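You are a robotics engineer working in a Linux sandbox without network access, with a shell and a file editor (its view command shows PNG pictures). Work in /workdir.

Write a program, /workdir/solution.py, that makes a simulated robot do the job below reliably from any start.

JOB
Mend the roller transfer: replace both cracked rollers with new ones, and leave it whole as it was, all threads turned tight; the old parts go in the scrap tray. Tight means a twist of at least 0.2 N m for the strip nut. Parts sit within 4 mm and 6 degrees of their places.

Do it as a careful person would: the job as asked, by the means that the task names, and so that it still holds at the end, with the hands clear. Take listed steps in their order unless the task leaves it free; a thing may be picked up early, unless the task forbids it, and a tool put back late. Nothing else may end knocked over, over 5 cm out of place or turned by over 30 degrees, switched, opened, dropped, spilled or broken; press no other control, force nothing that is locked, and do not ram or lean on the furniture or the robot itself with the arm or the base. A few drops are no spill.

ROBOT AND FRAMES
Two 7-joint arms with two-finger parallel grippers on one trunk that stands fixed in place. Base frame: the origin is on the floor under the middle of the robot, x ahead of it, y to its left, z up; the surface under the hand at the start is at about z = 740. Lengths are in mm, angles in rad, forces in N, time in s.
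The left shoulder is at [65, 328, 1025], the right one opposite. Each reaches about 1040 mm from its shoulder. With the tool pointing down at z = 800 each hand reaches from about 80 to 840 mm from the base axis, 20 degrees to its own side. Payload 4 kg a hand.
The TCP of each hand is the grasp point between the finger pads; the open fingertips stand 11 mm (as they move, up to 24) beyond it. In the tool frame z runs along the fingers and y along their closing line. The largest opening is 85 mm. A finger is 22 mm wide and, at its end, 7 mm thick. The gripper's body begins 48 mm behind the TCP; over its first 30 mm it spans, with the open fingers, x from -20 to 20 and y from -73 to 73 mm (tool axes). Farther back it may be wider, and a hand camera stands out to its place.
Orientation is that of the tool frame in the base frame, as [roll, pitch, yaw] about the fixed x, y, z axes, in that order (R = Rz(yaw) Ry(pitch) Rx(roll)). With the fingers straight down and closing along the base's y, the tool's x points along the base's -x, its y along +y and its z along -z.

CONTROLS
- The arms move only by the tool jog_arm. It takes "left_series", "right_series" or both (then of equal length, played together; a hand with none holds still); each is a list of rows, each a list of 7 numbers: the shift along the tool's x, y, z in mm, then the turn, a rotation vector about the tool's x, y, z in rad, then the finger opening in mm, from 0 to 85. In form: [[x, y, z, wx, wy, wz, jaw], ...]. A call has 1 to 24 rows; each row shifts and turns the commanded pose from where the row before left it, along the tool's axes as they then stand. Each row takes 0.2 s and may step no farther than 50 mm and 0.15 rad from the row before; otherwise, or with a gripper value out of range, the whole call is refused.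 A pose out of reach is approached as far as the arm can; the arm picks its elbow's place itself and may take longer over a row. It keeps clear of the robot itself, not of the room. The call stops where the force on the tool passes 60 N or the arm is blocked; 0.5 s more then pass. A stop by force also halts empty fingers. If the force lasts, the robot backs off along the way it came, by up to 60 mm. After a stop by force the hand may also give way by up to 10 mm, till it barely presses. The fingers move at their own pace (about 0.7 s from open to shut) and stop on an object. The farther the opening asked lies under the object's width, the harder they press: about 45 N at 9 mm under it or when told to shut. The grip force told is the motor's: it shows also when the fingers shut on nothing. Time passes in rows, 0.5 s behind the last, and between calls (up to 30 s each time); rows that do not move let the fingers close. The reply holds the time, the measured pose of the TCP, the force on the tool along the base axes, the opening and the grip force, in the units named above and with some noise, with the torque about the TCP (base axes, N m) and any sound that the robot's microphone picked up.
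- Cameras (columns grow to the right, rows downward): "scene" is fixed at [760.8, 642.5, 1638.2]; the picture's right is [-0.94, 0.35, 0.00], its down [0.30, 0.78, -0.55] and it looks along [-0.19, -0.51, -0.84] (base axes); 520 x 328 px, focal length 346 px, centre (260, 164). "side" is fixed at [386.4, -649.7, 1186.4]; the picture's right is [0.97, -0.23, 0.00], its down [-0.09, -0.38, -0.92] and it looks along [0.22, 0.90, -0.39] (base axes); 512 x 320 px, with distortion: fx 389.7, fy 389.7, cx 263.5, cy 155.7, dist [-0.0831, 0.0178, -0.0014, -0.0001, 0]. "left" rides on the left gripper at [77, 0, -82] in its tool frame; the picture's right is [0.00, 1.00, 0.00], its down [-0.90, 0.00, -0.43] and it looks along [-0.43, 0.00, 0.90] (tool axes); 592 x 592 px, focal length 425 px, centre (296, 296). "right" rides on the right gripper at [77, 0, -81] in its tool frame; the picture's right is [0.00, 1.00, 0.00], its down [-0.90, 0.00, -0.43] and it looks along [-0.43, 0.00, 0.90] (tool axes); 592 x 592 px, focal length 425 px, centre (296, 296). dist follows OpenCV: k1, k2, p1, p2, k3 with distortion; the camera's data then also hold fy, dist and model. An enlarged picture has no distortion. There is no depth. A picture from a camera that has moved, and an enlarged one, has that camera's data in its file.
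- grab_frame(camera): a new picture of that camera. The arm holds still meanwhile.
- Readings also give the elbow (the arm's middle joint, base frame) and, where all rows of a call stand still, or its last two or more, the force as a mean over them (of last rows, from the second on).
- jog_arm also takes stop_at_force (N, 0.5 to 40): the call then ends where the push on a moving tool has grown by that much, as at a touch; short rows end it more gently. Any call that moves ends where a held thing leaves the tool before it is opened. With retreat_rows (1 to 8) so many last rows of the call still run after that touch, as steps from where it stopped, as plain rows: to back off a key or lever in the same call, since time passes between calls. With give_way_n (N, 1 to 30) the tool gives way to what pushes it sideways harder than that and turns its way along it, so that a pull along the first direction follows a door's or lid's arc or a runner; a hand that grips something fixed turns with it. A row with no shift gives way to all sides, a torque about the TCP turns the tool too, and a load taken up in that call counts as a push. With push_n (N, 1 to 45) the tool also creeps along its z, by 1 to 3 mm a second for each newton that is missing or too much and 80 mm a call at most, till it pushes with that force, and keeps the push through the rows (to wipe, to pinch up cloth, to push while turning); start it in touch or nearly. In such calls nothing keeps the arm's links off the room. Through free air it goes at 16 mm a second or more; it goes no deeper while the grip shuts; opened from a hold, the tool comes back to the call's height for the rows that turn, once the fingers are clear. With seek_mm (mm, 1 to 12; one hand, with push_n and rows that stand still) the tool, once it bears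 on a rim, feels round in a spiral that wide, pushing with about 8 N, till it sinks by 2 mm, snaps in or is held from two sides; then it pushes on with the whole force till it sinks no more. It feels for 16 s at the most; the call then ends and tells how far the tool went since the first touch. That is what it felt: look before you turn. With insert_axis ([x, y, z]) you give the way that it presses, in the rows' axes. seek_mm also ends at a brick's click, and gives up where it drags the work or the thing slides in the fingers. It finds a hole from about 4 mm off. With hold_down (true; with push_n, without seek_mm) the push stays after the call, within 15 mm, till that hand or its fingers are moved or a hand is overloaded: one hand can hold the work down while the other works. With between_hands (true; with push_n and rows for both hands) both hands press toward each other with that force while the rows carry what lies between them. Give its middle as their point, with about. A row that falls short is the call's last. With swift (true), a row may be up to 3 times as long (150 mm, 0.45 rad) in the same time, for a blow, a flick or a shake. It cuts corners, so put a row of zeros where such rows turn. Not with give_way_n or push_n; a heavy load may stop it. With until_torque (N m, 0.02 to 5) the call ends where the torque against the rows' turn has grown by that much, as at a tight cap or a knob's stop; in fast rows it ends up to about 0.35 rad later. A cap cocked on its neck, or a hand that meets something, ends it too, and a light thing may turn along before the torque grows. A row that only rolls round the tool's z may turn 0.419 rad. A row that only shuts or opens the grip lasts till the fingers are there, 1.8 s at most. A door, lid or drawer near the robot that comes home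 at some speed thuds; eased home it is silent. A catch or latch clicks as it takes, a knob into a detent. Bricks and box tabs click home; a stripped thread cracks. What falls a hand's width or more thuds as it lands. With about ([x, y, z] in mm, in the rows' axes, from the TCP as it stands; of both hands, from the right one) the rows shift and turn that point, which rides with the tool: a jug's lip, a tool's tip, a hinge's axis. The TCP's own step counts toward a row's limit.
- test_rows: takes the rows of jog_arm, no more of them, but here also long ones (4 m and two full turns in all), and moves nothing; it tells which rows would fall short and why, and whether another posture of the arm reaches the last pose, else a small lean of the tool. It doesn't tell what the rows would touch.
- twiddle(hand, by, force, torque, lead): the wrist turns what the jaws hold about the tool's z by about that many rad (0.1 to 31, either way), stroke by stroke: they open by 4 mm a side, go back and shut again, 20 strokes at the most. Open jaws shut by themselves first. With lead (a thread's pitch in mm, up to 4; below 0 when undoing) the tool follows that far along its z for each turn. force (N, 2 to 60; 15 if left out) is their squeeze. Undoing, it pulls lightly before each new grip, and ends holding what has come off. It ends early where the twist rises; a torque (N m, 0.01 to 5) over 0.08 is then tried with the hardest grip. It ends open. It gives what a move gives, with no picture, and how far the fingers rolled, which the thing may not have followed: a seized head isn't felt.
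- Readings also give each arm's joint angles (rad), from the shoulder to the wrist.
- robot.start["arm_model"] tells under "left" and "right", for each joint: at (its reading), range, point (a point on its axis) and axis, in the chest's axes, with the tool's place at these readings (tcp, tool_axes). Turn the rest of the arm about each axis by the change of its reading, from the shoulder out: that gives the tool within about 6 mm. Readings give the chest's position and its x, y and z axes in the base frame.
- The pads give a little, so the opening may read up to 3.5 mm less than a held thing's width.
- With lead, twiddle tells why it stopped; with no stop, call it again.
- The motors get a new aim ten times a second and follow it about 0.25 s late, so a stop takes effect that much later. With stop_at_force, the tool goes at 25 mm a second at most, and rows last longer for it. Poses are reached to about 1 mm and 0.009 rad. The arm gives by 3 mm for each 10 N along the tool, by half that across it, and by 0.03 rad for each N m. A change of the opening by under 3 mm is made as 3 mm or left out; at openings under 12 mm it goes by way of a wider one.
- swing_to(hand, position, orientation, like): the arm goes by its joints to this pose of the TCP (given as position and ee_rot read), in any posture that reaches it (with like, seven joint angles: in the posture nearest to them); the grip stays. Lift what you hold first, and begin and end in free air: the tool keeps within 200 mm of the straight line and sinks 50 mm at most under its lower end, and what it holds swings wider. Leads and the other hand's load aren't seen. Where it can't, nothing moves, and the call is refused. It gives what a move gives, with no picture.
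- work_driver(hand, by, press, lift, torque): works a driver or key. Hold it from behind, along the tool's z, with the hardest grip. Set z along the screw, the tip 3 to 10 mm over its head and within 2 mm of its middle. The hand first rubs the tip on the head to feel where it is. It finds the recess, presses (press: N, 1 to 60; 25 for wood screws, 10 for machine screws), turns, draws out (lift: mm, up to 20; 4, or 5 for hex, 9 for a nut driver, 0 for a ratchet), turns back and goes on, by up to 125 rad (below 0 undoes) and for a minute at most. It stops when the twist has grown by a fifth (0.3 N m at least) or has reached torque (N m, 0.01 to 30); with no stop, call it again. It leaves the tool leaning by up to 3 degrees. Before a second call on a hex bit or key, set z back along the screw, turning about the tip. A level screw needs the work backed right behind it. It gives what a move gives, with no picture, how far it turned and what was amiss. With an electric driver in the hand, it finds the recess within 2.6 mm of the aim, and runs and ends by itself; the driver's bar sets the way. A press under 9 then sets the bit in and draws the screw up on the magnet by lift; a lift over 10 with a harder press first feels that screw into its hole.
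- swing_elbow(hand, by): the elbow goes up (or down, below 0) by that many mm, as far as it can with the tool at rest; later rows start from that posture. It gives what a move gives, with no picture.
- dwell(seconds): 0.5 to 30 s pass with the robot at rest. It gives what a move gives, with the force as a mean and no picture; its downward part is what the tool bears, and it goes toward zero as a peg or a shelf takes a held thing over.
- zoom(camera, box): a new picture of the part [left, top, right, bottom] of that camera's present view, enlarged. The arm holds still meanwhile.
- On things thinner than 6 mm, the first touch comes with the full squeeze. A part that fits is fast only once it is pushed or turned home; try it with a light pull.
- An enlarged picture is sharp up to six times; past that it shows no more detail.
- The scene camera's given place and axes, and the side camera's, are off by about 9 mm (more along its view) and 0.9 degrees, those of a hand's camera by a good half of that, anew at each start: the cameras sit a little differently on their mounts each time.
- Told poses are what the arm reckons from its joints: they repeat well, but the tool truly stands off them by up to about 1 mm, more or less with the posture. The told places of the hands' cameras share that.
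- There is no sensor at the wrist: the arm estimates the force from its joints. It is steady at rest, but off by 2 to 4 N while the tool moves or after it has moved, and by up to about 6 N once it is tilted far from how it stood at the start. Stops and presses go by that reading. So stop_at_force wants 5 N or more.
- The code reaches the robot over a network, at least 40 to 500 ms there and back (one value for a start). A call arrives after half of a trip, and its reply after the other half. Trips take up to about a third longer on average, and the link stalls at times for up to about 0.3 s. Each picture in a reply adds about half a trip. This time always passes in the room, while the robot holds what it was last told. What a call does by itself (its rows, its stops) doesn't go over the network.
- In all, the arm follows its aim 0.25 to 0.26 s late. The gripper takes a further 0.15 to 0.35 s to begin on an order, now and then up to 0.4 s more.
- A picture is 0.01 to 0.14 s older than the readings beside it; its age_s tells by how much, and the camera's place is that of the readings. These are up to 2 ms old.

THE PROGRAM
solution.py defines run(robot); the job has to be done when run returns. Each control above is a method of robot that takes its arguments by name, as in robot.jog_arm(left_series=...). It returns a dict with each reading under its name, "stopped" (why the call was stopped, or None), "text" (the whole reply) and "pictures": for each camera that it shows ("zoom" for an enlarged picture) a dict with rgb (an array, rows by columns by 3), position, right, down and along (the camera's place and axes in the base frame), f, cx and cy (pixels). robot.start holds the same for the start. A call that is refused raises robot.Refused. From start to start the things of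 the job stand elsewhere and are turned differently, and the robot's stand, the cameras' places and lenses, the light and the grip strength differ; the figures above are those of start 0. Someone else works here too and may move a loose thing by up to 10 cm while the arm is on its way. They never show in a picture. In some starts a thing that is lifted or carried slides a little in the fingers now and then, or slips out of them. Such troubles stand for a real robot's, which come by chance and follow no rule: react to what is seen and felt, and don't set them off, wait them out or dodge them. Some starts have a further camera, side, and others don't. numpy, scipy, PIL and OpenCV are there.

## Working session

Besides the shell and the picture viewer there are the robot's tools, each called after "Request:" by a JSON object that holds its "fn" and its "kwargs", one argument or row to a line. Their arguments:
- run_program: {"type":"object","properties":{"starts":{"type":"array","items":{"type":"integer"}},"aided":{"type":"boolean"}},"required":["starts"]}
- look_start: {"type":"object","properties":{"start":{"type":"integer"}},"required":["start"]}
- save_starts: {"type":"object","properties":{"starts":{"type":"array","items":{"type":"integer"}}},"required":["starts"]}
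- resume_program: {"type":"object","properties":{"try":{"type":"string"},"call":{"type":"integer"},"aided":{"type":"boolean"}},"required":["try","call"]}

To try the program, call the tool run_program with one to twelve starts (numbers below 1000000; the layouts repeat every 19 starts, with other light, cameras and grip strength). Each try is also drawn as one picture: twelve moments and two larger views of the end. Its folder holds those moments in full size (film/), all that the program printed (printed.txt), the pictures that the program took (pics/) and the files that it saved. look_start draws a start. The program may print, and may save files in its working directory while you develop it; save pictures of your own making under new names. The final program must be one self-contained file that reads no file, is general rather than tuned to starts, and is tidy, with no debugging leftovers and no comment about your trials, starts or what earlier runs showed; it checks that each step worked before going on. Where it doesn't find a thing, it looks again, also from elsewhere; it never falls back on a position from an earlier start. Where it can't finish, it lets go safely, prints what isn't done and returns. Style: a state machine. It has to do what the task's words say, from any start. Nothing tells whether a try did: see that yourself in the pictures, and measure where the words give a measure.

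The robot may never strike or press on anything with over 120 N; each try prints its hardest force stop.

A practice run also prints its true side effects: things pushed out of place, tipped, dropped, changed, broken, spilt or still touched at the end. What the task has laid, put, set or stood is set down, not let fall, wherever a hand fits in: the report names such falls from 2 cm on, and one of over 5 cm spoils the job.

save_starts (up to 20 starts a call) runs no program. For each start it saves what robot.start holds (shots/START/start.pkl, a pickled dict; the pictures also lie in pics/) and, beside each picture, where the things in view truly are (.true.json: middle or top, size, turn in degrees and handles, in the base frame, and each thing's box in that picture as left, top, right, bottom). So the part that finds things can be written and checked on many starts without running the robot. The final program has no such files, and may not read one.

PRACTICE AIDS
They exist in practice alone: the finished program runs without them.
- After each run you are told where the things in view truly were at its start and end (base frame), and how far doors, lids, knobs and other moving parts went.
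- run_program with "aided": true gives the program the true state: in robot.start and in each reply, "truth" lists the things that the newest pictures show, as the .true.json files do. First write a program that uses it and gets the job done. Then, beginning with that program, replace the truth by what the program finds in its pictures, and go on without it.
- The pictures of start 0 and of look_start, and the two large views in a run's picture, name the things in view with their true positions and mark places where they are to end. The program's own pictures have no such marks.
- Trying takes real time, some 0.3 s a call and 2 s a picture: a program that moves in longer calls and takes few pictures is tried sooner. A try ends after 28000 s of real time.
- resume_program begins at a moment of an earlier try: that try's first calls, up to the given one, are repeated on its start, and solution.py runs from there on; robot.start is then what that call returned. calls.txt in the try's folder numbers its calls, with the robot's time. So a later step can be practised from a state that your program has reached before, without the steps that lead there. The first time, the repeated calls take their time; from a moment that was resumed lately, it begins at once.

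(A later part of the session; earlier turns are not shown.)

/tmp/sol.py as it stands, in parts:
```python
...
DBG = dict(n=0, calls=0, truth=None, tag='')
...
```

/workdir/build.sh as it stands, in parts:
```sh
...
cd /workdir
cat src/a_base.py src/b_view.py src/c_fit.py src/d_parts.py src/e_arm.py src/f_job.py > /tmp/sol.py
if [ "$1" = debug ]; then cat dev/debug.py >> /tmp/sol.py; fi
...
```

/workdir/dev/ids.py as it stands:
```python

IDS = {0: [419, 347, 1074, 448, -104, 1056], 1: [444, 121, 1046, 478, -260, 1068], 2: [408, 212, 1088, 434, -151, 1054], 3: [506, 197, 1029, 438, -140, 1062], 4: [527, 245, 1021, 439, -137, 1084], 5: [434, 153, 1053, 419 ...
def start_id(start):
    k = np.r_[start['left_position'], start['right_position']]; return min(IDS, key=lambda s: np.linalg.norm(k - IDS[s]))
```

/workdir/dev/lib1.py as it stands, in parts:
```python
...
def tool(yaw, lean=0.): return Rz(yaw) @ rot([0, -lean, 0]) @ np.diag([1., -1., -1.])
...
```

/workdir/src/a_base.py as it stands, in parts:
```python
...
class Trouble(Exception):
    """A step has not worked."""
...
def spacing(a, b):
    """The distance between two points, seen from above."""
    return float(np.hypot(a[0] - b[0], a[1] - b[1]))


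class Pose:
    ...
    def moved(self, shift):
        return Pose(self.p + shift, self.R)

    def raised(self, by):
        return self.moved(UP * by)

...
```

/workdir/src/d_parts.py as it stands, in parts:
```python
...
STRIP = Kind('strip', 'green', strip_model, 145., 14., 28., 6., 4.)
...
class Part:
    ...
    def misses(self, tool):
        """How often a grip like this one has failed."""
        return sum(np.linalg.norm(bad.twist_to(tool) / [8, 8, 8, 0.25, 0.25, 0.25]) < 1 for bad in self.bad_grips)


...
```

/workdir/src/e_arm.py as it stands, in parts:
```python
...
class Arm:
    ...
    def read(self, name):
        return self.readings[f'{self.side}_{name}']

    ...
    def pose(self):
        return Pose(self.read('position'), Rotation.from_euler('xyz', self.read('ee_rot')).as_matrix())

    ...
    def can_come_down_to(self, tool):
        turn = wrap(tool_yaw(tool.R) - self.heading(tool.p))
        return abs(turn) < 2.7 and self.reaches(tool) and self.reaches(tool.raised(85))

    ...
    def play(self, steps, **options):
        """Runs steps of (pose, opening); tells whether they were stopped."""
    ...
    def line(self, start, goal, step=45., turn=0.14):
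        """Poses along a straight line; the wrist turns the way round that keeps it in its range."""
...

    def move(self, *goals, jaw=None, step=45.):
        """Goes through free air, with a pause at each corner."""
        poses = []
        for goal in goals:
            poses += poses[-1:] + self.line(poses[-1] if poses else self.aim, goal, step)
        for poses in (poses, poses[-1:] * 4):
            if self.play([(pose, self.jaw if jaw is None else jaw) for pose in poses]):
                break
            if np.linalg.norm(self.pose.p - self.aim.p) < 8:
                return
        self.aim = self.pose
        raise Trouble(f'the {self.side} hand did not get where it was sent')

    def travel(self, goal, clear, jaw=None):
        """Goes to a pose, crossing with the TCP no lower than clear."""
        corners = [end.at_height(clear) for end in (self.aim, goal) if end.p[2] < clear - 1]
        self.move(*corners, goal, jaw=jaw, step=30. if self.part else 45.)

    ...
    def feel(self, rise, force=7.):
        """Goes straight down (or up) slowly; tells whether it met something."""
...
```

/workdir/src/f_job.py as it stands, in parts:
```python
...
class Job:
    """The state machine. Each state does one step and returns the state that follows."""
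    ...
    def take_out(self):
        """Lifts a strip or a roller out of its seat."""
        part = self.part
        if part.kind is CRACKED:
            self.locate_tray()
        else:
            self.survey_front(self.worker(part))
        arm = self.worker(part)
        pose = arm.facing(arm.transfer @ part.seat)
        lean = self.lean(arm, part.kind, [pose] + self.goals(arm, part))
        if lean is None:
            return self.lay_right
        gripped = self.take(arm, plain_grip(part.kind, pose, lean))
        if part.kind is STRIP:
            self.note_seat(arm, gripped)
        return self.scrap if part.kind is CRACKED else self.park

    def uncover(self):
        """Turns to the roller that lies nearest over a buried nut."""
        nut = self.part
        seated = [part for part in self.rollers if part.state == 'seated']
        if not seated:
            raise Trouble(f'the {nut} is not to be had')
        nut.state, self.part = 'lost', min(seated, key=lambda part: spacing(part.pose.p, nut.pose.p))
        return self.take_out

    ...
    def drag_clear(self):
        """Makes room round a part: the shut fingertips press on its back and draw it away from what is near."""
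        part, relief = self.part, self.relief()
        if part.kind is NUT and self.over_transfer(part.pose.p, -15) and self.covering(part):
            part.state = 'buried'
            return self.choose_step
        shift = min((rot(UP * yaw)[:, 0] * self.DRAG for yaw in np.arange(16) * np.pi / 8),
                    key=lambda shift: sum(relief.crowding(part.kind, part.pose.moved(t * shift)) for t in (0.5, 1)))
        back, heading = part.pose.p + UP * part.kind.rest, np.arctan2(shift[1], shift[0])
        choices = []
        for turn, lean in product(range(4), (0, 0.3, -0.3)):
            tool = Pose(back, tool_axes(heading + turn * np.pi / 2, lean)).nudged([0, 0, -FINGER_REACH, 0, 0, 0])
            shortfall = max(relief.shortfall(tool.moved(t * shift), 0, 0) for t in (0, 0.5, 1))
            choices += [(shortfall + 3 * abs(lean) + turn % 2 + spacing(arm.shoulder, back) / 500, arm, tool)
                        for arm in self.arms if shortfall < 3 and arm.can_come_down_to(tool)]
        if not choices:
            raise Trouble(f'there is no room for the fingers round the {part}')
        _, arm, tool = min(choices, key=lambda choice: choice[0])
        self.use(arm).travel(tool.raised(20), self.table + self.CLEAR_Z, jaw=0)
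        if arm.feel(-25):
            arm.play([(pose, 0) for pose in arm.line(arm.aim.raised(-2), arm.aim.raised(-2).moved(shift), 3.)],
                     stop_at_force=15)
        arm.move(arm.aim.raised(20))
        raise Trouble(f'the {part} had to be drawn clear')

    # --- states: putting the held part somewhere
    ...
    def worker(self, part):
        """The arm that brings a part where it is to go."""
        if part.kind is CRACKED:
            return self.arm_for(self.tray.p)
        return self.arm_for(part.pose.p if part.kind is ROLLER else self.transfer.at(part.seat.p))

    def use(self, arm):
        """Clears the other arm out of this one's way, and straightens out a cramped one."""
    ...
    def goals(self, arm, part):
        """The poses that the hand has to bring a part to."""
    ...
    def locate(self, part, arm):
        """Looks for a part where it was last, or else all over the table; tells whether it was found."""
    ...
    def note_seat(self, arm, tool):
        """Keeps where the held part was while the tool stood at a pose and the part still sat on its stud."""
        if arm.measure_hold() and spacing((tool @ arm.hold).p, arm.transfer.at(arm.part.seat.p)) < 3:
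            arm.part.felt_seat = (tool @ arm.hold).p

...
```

```bash
cd /workdir && python3 - <<'E'
def sub(f,a,b):
    s=open('src/'+f).read(); assert s.count(a)==1,(f,a,s.count(a)); open('src/'+f,'w').write(s.replace(a,b))
s=open('src/e_arm.py').read()
a=s.index('    def move(self'); b=s.index('    def travel(self')
s=s[:a]+'''    def move(self, *goals, jaw=None, step=45.):
        """Goes through free air, with a pause at each corner; a hand that falls short tries once more."""
        for corners in (goals, goals[-1:]):
            poses = []
            for goal in corners:
                poses += poses[-1:] + self.line(poses[-1] if poses else self.aim, goal, step)
            stopped = self.play([(pose, self.jaw if jaw is None else jaw) for pose in poses])
            if not stopped and np.linalg.norm(self.pose.p - self.aim.p) < 8:
                return
            self.aim = self.pose
            if stopped or np.linalg.norm(self.read('ft_force')) > 10:
                break
        raise Trouble(f'the {self.side} hand did not get where it was sent')

'''+s[b:]
open('src/e_arm.py','w').write(s)
sub('f_job.py','''                        for arm in self.arms if shortfall < 3 and arm.can_come_down_to(tool)]
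''','''                        for arm in self.arms if shortfall < 3 and not part.misses(tool) and arm.can_come_down_to(tool)]
''')
sub('f_job.py','''        self.use(arm).travel(tool.raised(20), self.table + self.CLEAR_Z, jaw=0)
        if arm.feel(-25):
            arm.play([(pose, 0) for pose in arm.line(arm.aim.raised(-2), arm.aim.raised(-2).moved(shift), 3.)],
                     stop_at_force=15)
        arm.move(arm.aim.raised(20))
        raise Trouble(f'the {part} had to be drawn clear')
''','''        part.bad_grips.append(tool)
        self.use(arm).travel(tool.raised(20), self.table + self.CLEAR_Z, jaw=0)
        if not arm.feel(-25):
            raise Trouble(f'the fingertips did not meet the {part}')
        pressed = arm.aim.raised(-2)
        arm.play([(pose, 0) for pose in arm.line(pressed, pressed.moved(shift), 3.)], stop_at_force=15)
        arm.move(arm.aim.raised(20))
        part.state = 'lost'
        return self.choose_step
''')
sub('f_job.py','''        nut.state, self.part = 'lost', min(seated, key=lambda part: spacing(part.pose.p, nut.pose.p))
''','''        self.part = min(seated, key=lambda part: spacing(part.pose.p, nut.pose.p))
''')
sub('f_job.py','''        if part.kind is STRIP:
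            self.note_seat(arm, gripped)
        return self.scrap''','''        if part.kind is STRIP:
            self.note_seat(arm, gripped)
        else:
            for nut in self.nuts:
                nut.state = 'lost' if nut.state == 'buried' else nut.state
        return self.scrap''')
E
cat >> dev/chaos.py <<'E'
Job.TRIES = 30
_fetch = Job.fetch
def fetch(s):
    part = s.part
    if DBG.get('drag') and not getattr(part, 'dragged', 0) and part.pose.p[2] < s.table + part.kind.rest + 4:
        part.dragged = 1
        if s.locate(part, s.worker(part)): return s.drag_clear
    return _fetch(s)
Job.fetch = fetch
E
cat > /tmp/plan.py <<'E'
CHAOS_SEED = 2
def chaos_plan(rng, start):
    s = start_id(start)
    if s in (0, 1, 5, 8, 14): return {'nut': (0.85, 6)}, 1400
    if s in (6, 13, 16): return {'strip': (0.8, 5)}, 1400
    if s in (11, 17, 18): return {'white roller': (0.8, 4), 'cracked roller': (0.8, 4)}, 1400
    DBG['drag'] = True
    return {'white roller': (0.9, 1), 'cracked roller': (0.9, 1)}, 1400
E
cat dev/chaos.py dev/ids.py /tmp/plan.py > /tmp/extra.py; ./build.sh debug /tmp/extra.py; grep -n "def park" -A12 src/f_job.py | head -5
```

```text
1761 solution.py
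292:    def park(self):
293-        """Lays the held part on the table in front of the transfer."""
294-        place = self.free_place(self.arm)
295-        try:
296-            self.set_down(self.arm, place, slack=10)
```

Request:
{"fn": "run_program", "kwargs": {
  "starts": [0,1,5,8,14,6,13,16,11,17,18,7],
  "aided": true
}}

```text
start 0: the program ran to its end; ended at 1815 s after 973 calls; force stops 0; side effects: none; picture: runs/014_start0/film.png
truly, at the start (base frame, mm): white roller middle [620.0, 260.0, 777.0], turned -90.0 degrees; white roller middle [650.0, -114.0, 765.0], turned -90.0 degrees; white roller middle [620.0, 172.0, 777.0], turned -90.0 degrees; white roller middle [620.0, 128.0, 777.0], turned -90.0 degrees; white roller middle [650.0, -166.0, 765.0], turned -90.0 degrees; white roller middle [620.0, 40.0, 777.0], turned -90.0 degrees; guide strip middle [551.0, 150.0, 792.0], turned -90.0 degrees; guide strip middle [689.0, 150.0, 792.0], turned -90.0 degrees; strip nut middle [551.0, 150.0, 805.0], turned -90.0 degrees; strip nut middle [689.0, 150.0, 805.0], turned -90.0 degrees; cracked roller middle [620.0, 216.0, 777.0], turned -90.0 degrees; cracked roller middle [620.0, 84.0, 777.0], turned -90.0 degrees; scrap tray top [551.0, 470.0, 744.0], turned -103.0 degrees; scrap tray middle [551.0, 470.0, 760.0], turned -103.0 degrees
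truly, at the end (base frame, mm): white roller middle [621.0, 260.0, 777.0], turned -90.0 degrees; white roller middle [618.0, 84.0, 777.0], turned -90.0 degrees; white roller middle [619.0, 172.0, 777.0], turned -90.0 degrees; white roller middle [618.0, 128.0, 777.0], turned -90.0 degrees; white roller middle [619.0, 216.0, 777.0], turned -90.0 degrees; white roller middle [620.0, 40.0, 777.0], turned -90.0 degrees; guide strip middle [551.0, 150.0, 792.0], turned -90.0 degrees; guide strip middle [689.0, 150.0, 792.0], turned -90.0 degrees; strip nut middle [550.0, 150.0, 805.0], turned 22.0 degrees; strip nut middle [689.0, 150.0, 805.0], turned -32.0 degrees; cracked roller middle [545.0, 444.0, 757.0], turned -103.0 degrees; cracked roller middle [557.0, 492.0, 757.0], turned -103.0 degrees; scrap tray top [551.0, 470.0, 744.0], turned -103.0 degrees; leaflet middle [879.0, 136.0, 873.0], turned -79.0 degrees; scrap tray middle [551.0, 470.0, 760.0], turned -103.0 degrees
chaos {'nut': (0.85, 6)} 1400
chaos drops nut (x -69, y +0) at [-239.   48.   61.]
park: the nut (x -69, y +0) has slipped out of the fingers
chaos drops nut (x +69, y +0) at [-74. -21. 126.]
park: the nut (x +69, y +0) has slipped out of the fingers
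lay_right: the fingers met something on their way to the nut
chaos drops nut (x +69, y +0) at [ -0. -21. 130.]
insert: the nut (x +69, y +0) has slipped out of the fingers
chaos drops nut (x -69, y +0) at [-71.   0. 128.]
insert: the nut (x -69, y +0) has slipped out of the fingers
chaos drops nut (x -69, y +0) at [-102.  -51.  129.]
insert: the nut (x -69, y +0) has slipped out of the fingers
chaos drops nut (x -69, y +0) at [-107.  -62.  129.]
insert: the nut (x -69, y +0) has slipped out of the fingers
screw_on: the nut (x -69, y +0) does not get tight
time cap [('nut (x -69, y +0)', 'lost'), ('nut (x +69, y +0)', 'tight'), ('cracked roller (x +0, y +66)', 'scrapped'), ('cracked roller (x +0, y -66)', 'scrapped')]

start 1: the program ran to its end; ended at 929 s after 420 calls; force stops 0; side effects: none; picture: runs/014_start1/film.png
truly, at the start (base frame, mm): white roller middle [620.0, 60.0, 777.0], turned -90.0 degrees; white roller middle [650.0, -313.0, 765.0], turned -90.0 degrees; white roller middle [620.0, -28.0, 777.0], turned -90.0 degrees; white roller middle [620.0, -72.0, 777.0], turned -90.0 degrees; white roller middle [650.0, -366.0, 765.0], turned -90.0 degrees; white roller middle [620.0, -160.0, 777.0], turned -90.0 degrees; guide strip middle [551.0, -50.0, 792.0], turned -90.0 degrees; guide strip middle [689.0, -50.0, 792.0], turned -90.0 degrees; strip nut middle [551.0, -50.0, 805.0], turned -90.0 degrees; strip nut middle [689.0, -50.0, 805.0], turned -90.0 degrees; cracked roller middle [620.0, 16.0, 777.0], turned -90.0 degrees; cracked roller middle [620.0, -116.0, 777.0], turned -90.0 degrees; scrap tray top [597.0, 259.0, 744.0], turned -67.0 degrees; scrap tray middle [597.0, 259.0, 760.0], turned -67.0 degrees
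truly, at the end (base frame, mm): white roller middle [620.0, 61.0, 777.0], turned -90.0 degrees; white roller middle [619.0, -116.0, 777.0], turned -90.0 degrees; white roller middle [620.0, -28.0, 777.0], turned -90.0 degrees; white roller middle [620.0, -72.0, 777.0], turned -90.0 degrees; white roller middle [619.0, 16.0, 777.0], turned -90.0 degrees; white roller middle [620.0, -160.0, 777.0], turned -90.0 degrees; guide strip middle [551.0, -50.0, 792.0], turned -90.0 degrees; guide strip middle [689.0, -49.0, 792.0], turned -90.0 degrees; strip nut middle [551.0, -50.0, 805.0], turned 87.0 degrees; strip nut middle [689.0, -50.0, 805.0], turned 157.0 degrees; cracked roller middle [607.0, 236.0, 757.0], turned -67.0 degrees; cracked roller middle [588.0, 284.0, 757.0], turned -67.0 degrees; scrap tray top [598.0, 259.0, 744.0], turned -67.0 degrees; scrap tray middle [598.0, 259.0, 760.0], turned -67.0 degrees
chaos {'nut': (0.85, 6)} 1400
chaos drops nut (x -69, y +0) at [-237.   42.   52.]
park: the nut (x -69, y +0) has slipped out of the fingers
chaos drops nut (x +69, y +0) at [-117.  -27.  128.]
park: the nut (x +69, y +0) has slipped out of the fingers
chaos drops nut (x +69, y +0) at [-122.  -41.  130.]
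insert: the nut (x +69, y +0) has slipped out of the fingers
chaos drops nut (x -69, y +0) at [-101.    7.  128.]
insert: the nut (x -69, y +0) has slipped out of the fingers
The transfer is mended.

start 5: the program ran to its end; ended at 1395 s after 596 calls; force stops 0; side effects: none; picture: runs/014_start5/film.png
truly, at the start (base frame, mm): white roller middle [620.0, 110.0, 777.0], turned -90.0 degrees; white roller middle [650.0, -264.0, 765.0], turned -90.0 degrees; white roller middle [620.0, 22.0, 777.0], turned -90.0 degrees; white roller middle [620.0, -22.0, 777.0], turned -90.0 degrees; white roller middle [650.0, -316.0, 765.0], turned -90.0 degrees; white roller middle [620.0, -110.0, 777.0], turned -90.0 degrees; guide strip middle [551.0, 0.0, 792.0], turned -90.0 degrees; guide strip middle [689.0, 0.0, 792.0], turned -90.0 degrees; strip nut middle [551.0, 0.0, 805.0], turned -90.0 degrees; strip nut middle [689.0, 0.0, 805.0], turned -90.0 degrees; cracked roller middle [620.0, 66.0, 777.0], turned -90.0 degrees; cracked roller middle [620.0, -66.0, 777.0], turned -90.0 degrees; scrap tray top [535.0, 281.0, 744.0], turned -55.0 degrees; scrap tray middle [535.0, 281.0, 760.0], turned -55.0 degrees
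truly, at the end (base frame, mm): white roller middle [620.0, 110.0, 777.0], turned -90.0 degrees; white roller middle [619.0, -66.0, 777.0], turned -90.0 degrees; white roller middle [619.0, 22.0, 777.0], turned -90.0 degrees; white roller middle [621.0, -22.0, 777.0], turned -90.0 degrees; white roller middle [618.0, 66.0, 777.0], turned -90.0 degrees; white roller middle [620.0, -110.0, 777.0], turned -90.0 degrees; guide strip middle [551.0, 0.0, 792.0], turned -90.0 degrees; guide strip middle [689.0, 0.0, 792.0], turned -90.0 degrees; strip nut middle [551.0, 0.0, 805.0], turned -97.0 degrees; strip nut middle [689.0, 0.0, 805.0], turned -113.0 degrees; cracked roller middle [549.0, 264.0, 757.0], turned -55.0 degrees; cracked roller middle [522.0, 300.0, 757.0], turned -54.0 degrees; scrap tray top [535.0, 281.0, 744.0], turned -54.0 degrees; scrap tray middle [535.0, 281.0, 760.0], turned -54.0 degrees
chaos {'nut': (0.85, 6)} 1400
chaos drops nut (x -69, y +0) at [-120.   14.  127.]
park: the nut (x -69, y +0) has slipped out of the fingers
park: the nut (x -69, y +0) has slipped out of the fingers
chaos drops nut (x +69, y +0) at [-43. -15. 129.]
park: the nut (x +69, y +0) has slipped out of the fingers
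chaos drops nut (x +69, y +0) at [-207.  -43.  121.]
park: the nut (x +69, y +0) has slipped out of the fingers
chaos drops nut (x +69, y +0) at [-182.  -43.  138.]
lay_right: the nut (x +69, y +0) has slipped out of the fingers
chaos drops nut (x +69, y +0) at [-16. -12. 131.]
insert: the nut (x +69, y +0) has slipped out of the fingers
chaos drops nut (x +69, y +0) at [-241.  -48.  129.]
insert: the nut (x +69, y +0) has slipped out of the fingers
chaos drops nut (x +69, y +0) at [-240.  -18.   34.]
park: the nut (x +69, y +0) has slipped out of the fingers
chaos drops nut (x -69, y +0) at [-121.   12.  128.]
insert: the nut (x -69, y +0) has slipped out of the fingers
insert: the nut (x -69, y +0) has slipped out of the fingers
chaos drops nut (x -69, y +0) at [-125.   14.  128.]
insert: the nut (x -69, y +0) has slipped out of the fingers
The transfer is mended.

start 8: the program ran to its end; ended at 1550 s after 820 calls; force stops 0; side effects: none; picture: runs/014_start8/film.png
truly, at the start (base frame, mm): white roller middle [570.0, 160.0, 777.0], turned -90.0 degrees; white roller middle [600.0, -214.0, 765.0], turned -90.0 degrees; white roller middle [570.0, 72.0, 777.0], turned -90.0 degrees; white roller middle [570.0, 28.0, 777.0], turned -90.0 degrees; white roller middle [600.0, -266.0, 765.0], turned -90.0 degrees; white roller middle [570.0, -60.0, 777.0], turned -90.0 degrees; guide strip middle [501.0, 50.0, 792.0], turned -90.0 degrees; guide strip middle [639.0, 50.0, 792.0], turned -90.0 degrees; strip nut middle [501.0, 50.0, 805.0], turned -90.0 degrees; strip nut middle [639.0, 50.0, 805.0], turned -90.0 degrees; cracked roller middle [570.0, 116.0, 777.0], turned -90.0 degrees; cracked roller middle [570.0, -16.0, 777.0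], turned -90.0 degrees; scrap tray top [478.0, 300.0, 744.0], turned -79.0 degrees; scrap tray middle [478.0, 300.0, 760.0], turned -79.0 degrees; leaflet middle [854.0, 2.0, 873.0], turned -106.0 degrees
truly, at the end (base frame, mm): white roller middle [570.0, 160.0, 777.0], turned -90.0 degrees; white roller middle [569.0, -16.0, 777.0], turned -90.0 degrees; white roller middle [569.0, 72.0, 777.0], turned 90.0 degrees; white roller middle [570.0, 28.0, 777.0], turned -90.0 degrees; white roller middle [569.0, 116.0, 777.0], turned -90.0 degrees; white roller middle [570.0, -60.0, 777.0], turned -90.0 degrees; guide strip middle [501.0, 49.0, 792.0], turned -90.0 degrees; guide strip middle [639.0, 50.0, 792.0], turned -90.0 degrees; strip nut middle [334.0, 94.0, 747.0], turned 68.0 degrees; strip nut middle [640.0, 50.0, 805.0], turned 152.0 degrees; cracked roller middle [482.0, 274.0, 757.0], turned -79.0 degrees; cracked roller middle [472.0, 323.0, 757.0], turned -79.0 degrees; scrap tray top [478.0, 300.0, 744.0], turned -79.0 degrees; leaflet middle [854.0, 2.0, 873.0], turned -106.0 degrees; scrap tray middle [478.0, 300.0, 760.0], turned -79.0 degrees
chaos {'nut': (0.85, 6)} 1400
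chaos drops nut (x +69, y +0) at [-66. -22. 128.]
park: the nut (x +69, y +0) has slipped out of the fingers
chaos drops nut (x +69, y +0) at [-40. -16. 129.]
insert: the nut (x +69, y +0) has slipped out of the fingers
chaos drops nut (x +69, y +0) at [-76. -14. 127.]
insert: the nut (x +69, y +0) has slipped out of the fingers
chaos drops nut (x +69, y +0) at [-179.  -64.  123.]
park: the nut (x +69, y +0) has slipped out of the fingers
chaos drops nut (x +69, y +0) at [-128.  -78.  129.]
insert: the nut (x +69, y +0) has slipped out of the fingers
screw_on: the nut (x +69, y +0) does not get tight
time cap [('nut (x -69, y +0)', 'lying'), ('nut (x +69, y +0)', 'lost'), ('cracked roller (x +0, y +66)', 'scrapped'), ('cracked roller (x +0, y -66)', 'scrapped')]

start 14: the program ran to its end; ended at 1786 s after 858 calls; force stops 0; side effects: none; picture: runs/014_start14/film.png
truly, at the start (base frame, mm): white roller middle [570.0, 60.0, 777.0], turned -90.0 degrees; white roller middle [600.0, -313.0, 765.0], turned -90.0 degrees; white roller middle [570.0, -28.0, 777.0], turned -90.0 degrees; white roller middle [570.0, -72.0, 777.0], turned -90.0 degrees; white roller middle [600.0, -366.0, 765.0], turned -90.0 degrees; white roller middle [570.0, -160.0, 777.0], turned -90.0 degrees; guide strip middle [501.0, -50.0, 792.0], turned -90.0 degrees; guide strip middle [639.0, -50.0, 792.0], turned -90.0 degrees; strip nut middle [501.0, -50.0, 805.0], turned -90.0 degrees; strip nut middle [639.0, -50.0, 805.0], turned -90.0 degrees; cracked roller middle [570.0, 16.0, 777.0], turned -90.0 degrees; cracked roller middle [570.0, -116.0, 777.0], turned -90.0 degrees; scrap tray top [609.0, 240.0, 744.0], turned -79.0 degrees; scrap tray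 middle [609.0, 240.0, 760.0], turned -79.0 degrees
truly, at the end (base frame, mm): white roller middle [570.0, 60.0, 777.0], turned -90.0 degrees; white roller middle [569.0, -116.0, 777.0], turned -90.0 degrees; white roller middle [569.0, -28.0, 777.0], turned -90.0 degrees; white roller middle [569.0, -72.0, 777.0], turned 90.0 degrees; white roller middle [571.0, 16.0, 777.0], turned -90.0 degrees; white roller middle [570.0, -160.0, 777.0], turned -90.0 degrees; guide strip middle [501.0, -50.0, 792.0], turned -90.0 degrees; guide strip middle [638.0, -49.0, 792.0], turned -90.0 degrees; strip nut middle [502.0, -50.0, 805.0], turned 55.0 degrees; strip nut middle [639.0, -50.0, 805.0], turned 52.0 degrees; cracked roller middle [615.0, 216.0, 757.0], turned -79.0 degrees; cracked roller middle [602.0, 265.0, 757.0], turned -78.0 degrees; scrap tray middle [609.0, 240.0, 760.0], turned -79.0 degrees; leaflet middle [908.0, -21.0, 873.0], turned -77.0 degrees
chaos {'nut': (0.85, 6)} 1400
chaos drops nut (x -69, y +0) at [-185.   33.  126.]
park: the nut (x -69, y +0) has slipped out of the fingers
chaos drops nut (x +69, y +0) at [-38. -15. 128.]
park: the nut (x +69, y +0) has slipped out of the fingers
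fetch: the fingers met something on their way to the white roller
fetch: the fingers met something on their way to the white roller
chaos drops nut (x +69, y +0) at [-241.  -45.  128.]
insert: the nut (x +69, y +0) has slipped out of the fingers
chaos drops nut (x +69, y +0) at [-116.  -27.  127.]
insert: the nut (x +69, y +0) has slipped out of the fingers
chaos drops nut (x -69, y +0) at [-254.   47.  127.]
park: the nut (x -69, y +0) has slipped out of the fingers
chaos drops nut (x -69, y +0) at [-136.   13.  127.]
insert: the nut (x -69, y +0) has slipped out of the fingers
screw_on: the nut (x -69, y +0) does not get tight
time cap [('nut (x -69, y +0)', 'lost'), ('nut (x +69, y +0)', 'tight'), ('cracked roller (x +0, y +66)', 'scrapped'), ('cracked roller (x +0, y -66)', 'scrapped')]

start 6: the program ran to its end; ended at 901 s after 396 calls; force stops 0; side effects: none; picture: runs/014_start6/film.png
truly, at the start (base frame, mm): white roller middle [570.0, 60.0, 777.0], turned -90.0 degrees; white roller middle [600.0, -313.0, 765.0], turned -90.0 degrees; white roller middle [570.0, -28.0, 777.0], turned -90.0 degrees; white roller middle [570.0, -72.0, 777.0], turned -90.0 degrees; white roller middle [600.0, -366.0, 765.0], turned -90.0 degrees; white roller middle [570.0, -160.0, 777.0], turned -90.0 degrees; guide strip middle [501.0, -50.0, 792.0], turned -90.0 degrees; guide strip middle [639.0, -50.0, 792.0], turned -90.0 degrees; strip nut middle [501.0, -50.0, 805.0], turned -90.0 degrees; strip nut middle [639.0, -50.0, 805.0], turned -90.0 degrees; cracked roller middle [570.0, 16.0, 777.0], turned -90.0 degrees; cracked roller middle [570.0, -116.0, 777.0], turned -90.0 degrees; scrap tray top [498.0, 286.0, 744.0], turned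 -122.0 degrees; scrap tray middle [498.0, 286.0, 760.0], turned -122.0 degrees
truly, at the end (base frame, mm): white roller middle [570.0, 60.0, 777.0], turned -90.0 degrees; white roller middle [570.0, -116.0, 777.0], turned -90.0 degrees; white roller middle [570.0, -28.0, 777.0], turned -90.0 degrees; white roller middle [570.0, -72.0, 777.0], turned -90.0 degrees; white roller middle [570.0, 17.0, 777.0], turned -90.0 degrees; white roller middle [570.0, -160.0, 777.0], turned -90.0 degrees; guide strip middle [501.0, -50.0, 792.0], turned -90.0 degrees; guide strip middle [639.0, -50.0, 792.0], turned -90.0 degrees; strip nut middle [501.0, -50.0, 805.0], turned -28.0 degrees; strip nut middle [639.0, -50.0, 805.0], turned -123.0 degrees; cracked roller middle [487.0, 267.0, 757.0], turned -122.0 degrees; cracked roller middle [512.0, 308.0, 757.0], turned -122.0 degrees; scrap tray top [498.0, 286.0, 744.0], turned -122.0 degrees; scrap tray middle [498.0, 286.0, 760.0], turned -122.0 degrees
chaos {'strip': (0.8, 5)} 1400
chaos drops strip (x +69, y +0) at [ 69. -13. 122.]
insert: the strip (x +69, y +0) has slipped out of the fingers
chaos drops strip (x -69, y +0) at [-127.  -13.  130.]
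insert: the strip (x -69, y +0) has slipped out of the fingers
chaos drops strip (x -69, y +0) at [-69. -12.  93.]
insert: the strip (x -69, y +0) has slipped out of the fingers
The transfer is mended.

start 13: the program ran to its end; ended at 1252 s after 583 calls; force stops 0; side effects: none; picture: runs/014_start13/film.png
truly, at the start (base frame, mm): white roller middle [570.0, 160.0, 777.0], turned -90.0 degrees; white roller middle [600.0, -214.0, 765.0], turned -90.0 degrees; white roller middle [570.0, 72.0, 777.0], turned -90.0 degrees; white roller middle [570.0, 28.0, 777.0], turned -90.0 degrees; white roller middle [600.0, -266.0, 765.0], turned -90.0 degrees; white roller middle [570.0, -60.0, 777.0], turned -90.0 degrees; guide strip middle [501.0, 50.0, 792.0], turned -90.0 degrees; guide strip middle [639.0, 50.0, 792.0], turned -90.0 degrees; strip nut middle [501.0, 50.0, 805.0], turned -90.0 degrees; strip nut middle [639.0, 50.0, 805.0], turned -90.0 degrees; cracked roller middle [570.0, 116.0, 777.0], turned -90.0 degrees; cracked roller middle [570.0, -16.0, 777.0], turned -90.0 degrees; scrap tray top [641.0, 362.0, 744.0], turned -71.0 degrees; scrap tray middle [641.0, 362.0, 760.0], turned -71.0 degrees
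truly, at the end (base frame, mm): white roller middle [570.0, 160.0, 777.0], turned -90.0 degrees; white roller middle [569.0, -16.0, 777.0], turned -90.0 degrees; white roller middle [570.0, 72.0, 777.0], turned -90.0 degrees; white roller middle [570.0, 28.0, 777.0], turned -90.0 degrees; white roller middle [569.0, 116.0, 777.0], turned -90.0 degrees; white roller middle [570.0, -60.0, 777.0], turned -90.0 degrees; guide strip middle [639.0, 49.0, 792.0], turned -90.0 degrees; guide strip middle [501.0, 50.0, 792.0], turned -90.0 degrees; strip nut middle [501.0, 50.0, 805.0], turned 133.0 degrees; strip nut middle [639.0, 50.0, 805.0], turned 50.0 degrees; cracked roller middle [649.0, 337.0, 757.0], turned -71.0 degrees; cracked roller middle [634.0, 386.0, 757.0], turned -71.0 degrees; scrap tray top [641.0, 362.0, 744.0], turned -71.0 degrees; scrap tray middle [641.0, 362.0, 760.0], turned -71.0 degrees
chaos {'strip': (0.8, 5)} 1400
chaos drops strip (x -69, y +0) at [-186.   17.  128.]
park: the strip (x -69, y +0) has slipped out of the fingers
chaos drops strip (x +69, y +0) at [-182.   14.  128.]
park: the strip (x +69, y +0) has slipped out of the fingers
chaos drops strip (x +69, y +0) at [-186.   14.  128.]
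insert: the strip (x +69, y +0) has slipped out of the fingers
chaos drops strip (x +69, y +0) at [-72.  16. 130.]
insert: the strip (x +69, y +0) has slipped out of the fingers
chaos drops strip (x +69, y +0) at [-158.  -41.  132.]
park: the strip (x +69, y +0) has slipped out of the fingers
fetch: the strip (x +69, y +0) has slipped out of the fingers
chaos drops strip (x -69, y +0) at [-168.   41.   40.]
park: the strip (x -69, y +0) has slipped out of the fingers
chaos drops strip (x -69, y +0) at [-166.   41.   51.]
park: the strip (x -69, y +0) has slipped out of the fingers
chaos drops strip (x -69, y +0) at [-210.   -2.  117.]
lay_right: the strip (x -69, y +0) has slipped out of the fingers
chaos drops strip (x -69, y +0) at [-186.    2.  128.]
park: the strip (x -69, y +0) has slipped out of the fingers
The transfer is mended.

start 16: the program ran to its end; ended at 1223 s after 510 calls; force stops 0; side effects: none; picture: runs/014_start16/film.png
truly, at the start (base frame, mm): white roller middle [670.0, 160.0, 777.0], turned -90.0 degrees; white roller middle [700.0, -213.0, 765.0], turned -90.0 degrees; white roller middle [670.0, 72.0, 777.0], turned -90.0 degrees; white roller middle [670.0, 28.0, 777.0], turned -90.0 degrees; white roller middle [700.0, -266.0, 765.0], turned -90.0 degrees; white roller middle [670.0, -60.0, 777.0], turned -90.0 degrees; guide strip middle [601.0, 50.0, 792.0], turned -90.0 degrees; guide strip middle [739.0, 50.0, 792.0], turned -90.0 degrees; strip nut middle [601.0, 50.0, 805.0], turned -90.0 degrees; strip nut middle [739.0, 50.0, 805.0], turned -90.0 degrees; cracked roller middle [670.0, 116.0, 777.0], turned -90.0 degrees; cracked roller middle [670.0, -16.0, 777.0], turned -90.0 degrees;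 scrap tray top [752.0, 354.0, 744.0], turned -82.0 degrees
truly, at the end (base frame, mm): white roller middle [670.0, 160.0, 777.0], turned -90.0 degrees; white roller middle [670.0, -16.0, 777.0], turned -90.0 degrees; white roller middle [670.0, 72.0, 777.0], turned -90.0 degrees; white roller middle [670.0, 28.0, 777.0], turned -90.0 degrees; white roller middle [669.0, 117.0, 777.0], turned -90.0 degrees; white roller middle [670.0, -60.0, 777.0], turned -90.0 degrees; guide strip middle [601.0, 50.0, 792.0], turned -90.0 degrees; guide strip middle [738.0, 50.0, 792.0], turned -90.0 degrees; strip nut middle [601.0, 50.0, 805.0], turned 138.0 degrees; strip nut middle [739.0, 50.0, 805.0], turned -126.0 degrees; cracked roller middle [755.0, 333.0, 757.0], turned -82.0 degrees; cracked roller middle [748.0, 376.0, 757.0], turned -82.0 degrees; scrap tray top [752.0, 354.0, 744.0], turned -82.0 degrees
chaos {'strip': (0.8, 5)} 1400
chaos drops strip (x -69, y +0) at [-186.   11.  130.]
park: the strip (x -69, y +0) has slipped out of the fingers
chaos drops strip (x +69, y +0) at [-123.   15.   69.]
park: the strip (x +69, y +0) has slipped out of the fingers
chaos drops strip (x +69, y +0) at [ 67.  14. 128.]
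insert: the strip (x +69, y +0) has slipped out of the fingers
chaos drops strip (x +69, y +0) at [-122.   80.  129.]
park: the strip (x +69, y +0) has slipped out of the fingers
fetch: the fingers did not get hold of the nut
The transfer is mended.

start 11: the program ran to its end; ended at 1457 s after 590 calls; force stops 0; side effects: none; picture: runs/014_start11/film.png
truly, at the start (base frame, mm): white roller middle [670.0, 210.0, 777.0], turned -90.0 degrees; white roller middle [700.0, -164.0, 765.0], turned -90.0 degrees; white roller middle [670.0, 122.0, 777.0], turned -90.0 degrees; white roller middle [670.0, 78.0, 777.0], turned -90.0 degrees; white roller middle [700.0, -216.0, 765.0], turned -90.0 degrees; white roller middle [670.0, -10.0, 777.0], turned -90.0 degrees; guide strip middle [601.0, 100.0, 792.0], turned -90.0 degrees; guide strip middle [739.0, 100.0, 792.0], turned -90.0 degrees; strip nut middle [601.0, 100.0, 805.0], turned -90.0 degrees; strip nut middle [739.0, 100.0, 805.0], turned -90.0 degrees; cracked roller middle [670.0, 166.0, 777.0], turned -90.0 degrees; cracked roller middle [670.0, 34.0, 777.0], turned -90.0 degrees; scrap tray top [652.0, 409.0, 744.0], turned -94.0 degrees; scrap tray middle [652.0, 409.0, 760.0], turned -94.0 degrees
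truly, at the end (base frame, mm): white roller middle [670.0, 210.0, 777.0], turned -90.0 degrees; white roller middle [700.0, -164.0, 765.0], turned -90.0 degrees; white roller middle [670.0, 122.0, 777.0], turned -90.0 degrees; white roller middle [670.0, 78.0, 777.0], turned -90.0 degrees; white roller middle [700.0, -216.0, 765.0], turned -90.0 degrees; white roller middle [670.0, -10.0, 777.0], turned -90.0 degrees; guide strip middle [482.0, 98.0, 746.0], turned -92.0 degrees; guide strip middle [524.0, 100.0, 746.0], turned -90.0 degrees; strip nut middle [431.0, 146.0, 747.0], turned 67.0 degrees; strip nut middle [432.0, 55.0, 747.0], turned -21.0 degrees; cracked roller middle [199.0, 1.0, 59.0], turned 29.0 degrees; cracked roller middle [542.0, 65.0, 779.0], turned 110.0 degrees; scrap tray top [652.0, 409.0, 744.0], turned -94.0 degrees; scrap tray middle [652.0, 409.0, 760.0], turned -94.0 degrees
chaos {'white roller': (0.8, 4), 'cracked roller': (0.8, 4)} 1400
chaos drops cracked roller (x +0, y +66) at [ -8. 149. 126.]
scrap: the cracked roller (x +0, y +66) has slipped out of the fingers
chaos drops cracked roller (x +0, y -66) at [  1. -67. 120.]
scrap: the cracked roller (x +0, y -66) has slipped out of the fingers
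chaos drops cracked roller (x +0, y -66) at [-103.   -5.  154.]
park: the cracked roller (x +0, y -66) has slipped out of the fingers
chaos drops cracked roller (x +0, y -66) at [-153.  -84.  156.]
park: the cracked roller (x +0, y -66) has slipped out of the fingers
chaos drops cracked roller (x +0, y +66) at [-219.   66.  126.]
scrap: the cracked roller (x +0, y +66) has slipped out of the fingers
look_for_part: the cracked roller (x +0, y +66) is not to be seen
look_for_part: the cracked roller (x +0, y +66) is not to be seen
look_for_part: the cracked roller (x +0, y +66) is not to be seen
look_for_part: the cracked roller (x +0, y +66) is not to be seen
look_for_part: the cracked roller (x +0, y +66) is not to be seen
look_for_part: the cracked roller (x +0, y +66) is not to be seen
look_for_part: the cracked roller (x +0, y +66) is not to be seen
look_for_part: the cracked roller (x +0, y +66) is not to be seen
look_for_part: the cracked roller (x +0, y +66) is not to be seen
time cap [('nut (x -69, y +0)', 'lying'), ('nut (x +69, y +0)', 'lying'), ('strip (x -69, y +0)', 'lying'), ('strip (x +69, y +0)', 'lying'), ('cracked roller (x +0, y +66)', 'lost'), ('cracked roller (x +0, y -66)', 'lying'), ('white roller (x +0, y +66)', 'lying'), ('white roller (x +0, y -66)', 'lying')]

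start 17: the program ran to its end; ended at 1418 s after 634 calls; force stops 0; side effects: none; picture: runs/014_start17/film.png
truly, at the start (base frame, mm): white roller middle [570.0, 60.0, 777.0], turned -90.0 degrees; white roller middle [600.0, -313.0, 765.0], turned -90.0 degrees; white roller middle [570.0, -28.0, 777.0], turned -90.0 degrees; white roller middle [570.0, -72.0, 777.0], turned -90.0 degrees; white roller middle [600.0, -366.0, 765.0], turned -90.0 degrees; white roller middle [570.0, -160.0, 777.0], turned -90.0 degrees; guide strip middle [501.0, -50.0, 792.0], turned -90.0 degrees; guide strip middle [639.0, -50.0, 792.0], turned -90.0 degrees; strip nut middle [501.0, -50.0, 805.0], turned -90.0 degrees; strip nut middle [639.0, -50.0, 805.0], turned -90.0 degrees; cracked roller middle [570.0, 16.0, 777.0], turned -90.0 degrees; cracked roller middle [570.0, -116.0, 777.0], turned -90.0 degrees; scrap tray top [521.0, 293.0, 744.0], turned -64.0 degrees; scrap tray middle [521.0, 293.0, 760.0], turned -64.0 degrees
truly, at the end (base frame, mm): white roller middle [570.0, 60.0, 777.0], turned -90.0 degrees; white roller middle [568.0, -115.0, 777.0], turned 90.0 degrees; white roller middle [570.0, -28.0, 777.0], turned -90.0 degrees; white roller middle [570.0, -71.0, 777.0], turned -90.0 degrees; white roller middle [569.0, 16.0, 777.0], turned 90.0 degrees; white roller middle [570.0, -159.0, 777.0], turned -90.0 degrees; guide strip middle [501.0, -50.0, 794.0], turned -90.0 degrees; guide strip middle [639.0, -50.0, 792.0], turned -90.0 degrees; strip nut middle [334.0, -7.0, 747.0], turned -68.0 degrees; strip nut middle [639.0, -50.0, 805.0], turned -35.0 degrees; cracked roller middle [501.0, 343.0, 757.0], turned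 115.0 degrees; cracked roller middle [533.0, 276.0, 757.0], turned 115.0 degrees; scrap tray top [522.0, 297.0, 744.0], turned -64.0 degrees; scrap tray middle [522.0, 297.0, 760.0], turned -64.0 degrees
chaos {'white roller': (0.8, 4), 'cracked roller': (0.8, 4)} 1400
park: the nut (x +69, y +0) has slipped out of the fingers
chaos drops cracked roller (x +0, y +66) at [-39. 322. 127.]
scrap: the cracked roller (x +0, y +66) has slipped out of the fingers
chaos drops cracked roller (x +0, y -66) at [  1. -65.  99.]
take_out: the cracked roller (x +0, y -66) has slipped out of the fingers
chaos drops cracked roller (x +0, y -66) at [-23. 172. 126.]
scrap: the cracked roller (x +0, y -66) has slipped out of the fingers
chaos drops cracked roller (x +0, y -66) at [-75. 239. 126.]
scrap: the cracked roller (x +0, y -66) has slipped out of the fingers
scrap: the cracked roller (x +0, y -66) has slipped out of the fingers
chaos drops cracked roller (x +0, y -66) at [-77. 179. 137.]
park: the cracked roller (x +0, y -66) has slipped out of the fingers
chaos drops white roller (x +0, y +66) at [  31. -318.   87.]
fetch: the white roller (x +0, y +66) has slipped out of the fingers
chaos drops white roller (x +0, y +66) at [  16. -140.  125.]
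insert: the white roller (x +0, y +66) has slipped out of the fingers
chaos drops white roller (x +0, y +66) at [  22. -212.  126.]
insert: the white roller (x +0, y +66) has slipped out of the fingers
chaos drops white roller (x +0, y +66) at [  22. -127.  126.]
insert: the white roller (x +0, y +66) has slipped out of the fingers
chaos drops white roller (x +0, y -66) at [  14. -151.  127.]
insert: the white roller (x +0, y -66) has slipped out of the fingers
chaos drops white roller (x +0, y -66) at [  0. -68. 126.]
insert: the white roller (x +0, y -66) has slipped out of the fingers
chaos drops white roller (x +0, y -66) at [-119.   52.  126.]
insert: the white roller (x +0, y -66) has slipped out of the fingers
chaos drops white roller (x +0, y -66) at [-116.   52.  126.]
insert: the white roller (x +0, y -66) has slipped out of the fingers
fetch: the nut (x -69, y +0) has slipped out of the fingers
time cap [('nut (x -69, y +0)', 'lying'), ('nut (x +69, y +0)', 'tight'), ('cracked roller (x +0, y +66)', 'scrapped'), ('cracked roller (x +0, y -66)', 'scrapped')]

start 18: the program ran to its end; ended at 1404 s after 714 calls; force stops 0; side effects: none; picture: runs/014_start18/film.png
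truly, at the start (base frame, mm): white roller middle [570.0, 60.0, 777.0], turned -90.0 degrees; white roller middle [600.0, -314.0, 765.0], turned -90.0 degrees; white roller middle [570.0, -28.0, 777.0], turned -90.0 degrees; white roller middle [570.0, -72.0, 777.0], turned -90.0 degrees; white roller middle [600.0, -366.0, 765.0], turned -90.0 degrees; white roller middle [570.0, -160.0, 777.0], turned -90.0 degrees; guide strip middle [501.0, -50.0, 792.0], turned -90.0 degrees; guide strip middle [639.0, -50.0, 792.0], turned -90.0 degrees; strip nut middle [501.0, -50.0, 805.0], turned -90.0 degrees; strip nut middle [639.0, -50.0, 805.0], turned -90.0 degrees; cracked roller middle [570.0, 16.0, 777.0], turned -90.0 degrees; cracked roller middle [570.0, -116.0, 777.0], turned -90.0 degrees; scrap tray top [686.0, 256.0, 744.0], turned -100.0 degrees; scrap tray middle [686.0, 256.0, 760.0], turned -100.0 degrees
truly, at the end (base frame, mm): white roller middle [570.0, 60.0, 777.0], turned -90.0 degrees; white roller middle [570.0, -116.0, 777.0], turned 90.0 degrees; white roller middle [570.0, -28.0, 777.0], turned -90.0 degrees; white roller middle [570.0, -72.0, 777.0], turned -90.0 degrees; white roller middle [570.0, 16.0, 777.0], turned 90.0 degrees; white roller middle [570.0, -160.0, 777.0], turned -90.0 degrees; guide strip middle [283.0, -53.0, 746.0], turned -90.0 degrees; guide strip middle [640.0, -50.0, 792.0], turned -90.0 degrees; strip nut middle [330.0, -7.0, 747.0], turned -157.0 degrees; strip nut middle [325.0, -97.0, 747.0], turned 115.0 degrees; cracked roller middle [691.0, 282.0, 757.0], turned 80.0 degrees; cracked roller middle [681.0, 232.0, 757.0], turned -100.0 degrees; scrap tray top [686.0, 257.0, 744.0], turned -101.0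 degrees
chaos {'white roller': (0.8, 4), 'cracked roller': (0.8, 4)} 1400
chaos drops cracked roller (x +0, y +66) at [111. 282. 126.]
scrap: the cracked roller (x +0, y +66) has slipped out of the fingers
chaos drops cracked roller (x +0, y +66) at [-55. 100. 133.]
park: the cracked roller (x +0, y +66) has slipped out of the fingers
chaos drops cracked roller (x +0, y +66) at [-148.   98.  136.]
park: the cracked roller (x +0, y +66) has slipped out of the fingers
lay_right: the cracked roller (x +0, y +66) has slipped out of the fingers
chaos drops white roller (x +0, y +66) at [  6. -25. 125.]
insert: the white roller (x +0, y +66) has slipped out of the fingers
chaos drops white roller (x +0, y +66) at [-266.   -9.  131.]
park: the white roller (x +0, y +66) has slipped out of the fingers
chaos drops white roller (x +0, y +66) at [-211.    5.  143.]
lay_right: the white roller (x +0, y +66) has slipped out of the fingers
fetch: the white roller (x +0, y +66) has slipped out of the fingers
chaos drops white roller (x +0, y -66) at [  4. -97. 128.]
insert: the white roller (x +0, y -66) has slipped out of the fingers
chaos drops white roller (x +0, y -66) at [-123. -115.  132.]
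park: the white roller (x +0, y -66) has slipped out of the fingers
chaos drops white roller (x +0, y -66) at [-160.  -87.  136.]
park: the white roller (x +0, y -66) has slipped out of the fingers
chaos drops white roller (x +0, y -66) at [-25. -62. 126.]
insert: the white roller (x +0, y -66) has slipped out of the fingers
lay_right: the fingers did not get hold of the strip
lay_right: the fingers did not get hold of the strip
lay_right: the fingers did not get hold of the strip
park: something is in the way under the strip (x -69, y +0)
time cap [('nut (x -69, y +0)', 'lying'), ('nut (x +69, y +0)', 'lying'), ('strip (x -69, y +0)', 'lying'), ('cracked roller (x +0, y +66)', 'scrapped'), ('cracked roller (x +0, y -66)', 'scrapped')]

start 7: the program ran to its end; ended at 1201 s after 587 calls; force stops 0; side effects: none; picture: runs/014_start7/film.png
truly, at the start (base frame, mm): white roller middle [620.0, 210.0, 777.0], turned -90.0 degrees; white roller middle [650.0, -164.0, 765.0], turned -90.0 degrees; white roller middle [620.0, 122.0, 777.0], turned -90.0 degrees; white roller middle [620.0, 78.0, 777.0], turned -90.0 degrees; white roller middle [650.0, -216.0, 765.0], turned -90.0 degrees; white roller middle [620.0, -10.0, 777.0], turned -90.0 degrees; guide strip middle [551.0, 100.0, 792.0], turned -90.0 degrees; guide strip middle [689.0, 100.0, 792.0], turned -90.0 degrees; strip nut middle [551.0, 100.0, 805.0], turned -90.0 degrees; strip nut middle [689.0, 100.0, 805.0], turned -90.0 degrees; cracked roller middle [620.0, 166.0, 777.0], turned -90.0 degrees; cracked roller middle [620.0, 34.0, 777.0], turned -90.0 degrees; scrap tray top [689.0, 402.0, 744.0], turned -85.0 degrees; scrap tray middle [689.0, 402.0, 760.0],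 turned -85.0 degrees
truly, at the end (base frame, mm): white roller middle [620.0, 210.0, 777.0], turned -90.0 degrees; white roller middle [618.0, 34.0, 777.0], turned 90.0 degrees; white roller middle [620.0, 122.0, 777.0], turned -90.0 degrees; white roller middle [620.0, 78.0, 777.0], turned -90.0 degrees; white roller middle [620.0, 166.0, 777.0], turned -90.0 degrees; white roller middle [620.0, -10.0, 777.0], turned -90.0 degrees; guide strip middle [550.0, 100.0, 792.0], turned -90.0 degrees; guide strip middle [689.0, 100.0, 792.0], turned -90.0 degrees; strip nut middle [551.0, 100.0, 805.0], turned 139.0 degrees; strip nut middle [689.0, 100.0, 805.0], turned -126.0 degrees; cracked roller middle [690.0, 381.0, 757.0], turned -86.0 degrees; cracked roller middle [686.0, 431.0, 757.0], turned -87.0 degrees; scrap tray top [688.0, 408.0, 744.0], turned -87.0 degrees; scrap tray middle [688.0, 408.0, 760.0], turned -87.0 degrees
chaos {'white roller': (0.9, 1), 'cracked roller': (0.9, 1)} 1400
chaos drops cracked roller (x +0, y +66) at [ 71. 277. 100.]
scrap: the cracked roller (x +0, y +66) has slipped out of the fingers
chaos drops cracked roller (x +0, y -66) at [ 43. 186. 127.]
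scrap: the cracked roller (x +0, y -66) has slipped out of the fingers
drag_clear: the fingertips did not meet the cracked roller (x +0, y -66)
chaos drops white roller (x +0, y +66) at [  22. -316.   84.]
fetch: the white roller (x +0, y +66) has slipped out of the fingers
chaos drops white roller (x +0, y -66) at [   8. -123.  124.]
insert: the white roller (x +0, y -66) has slipped out of the fingers
fetch: the nut (x +69, y +0) has slipped out of the fingers
The transfer is mended.
```

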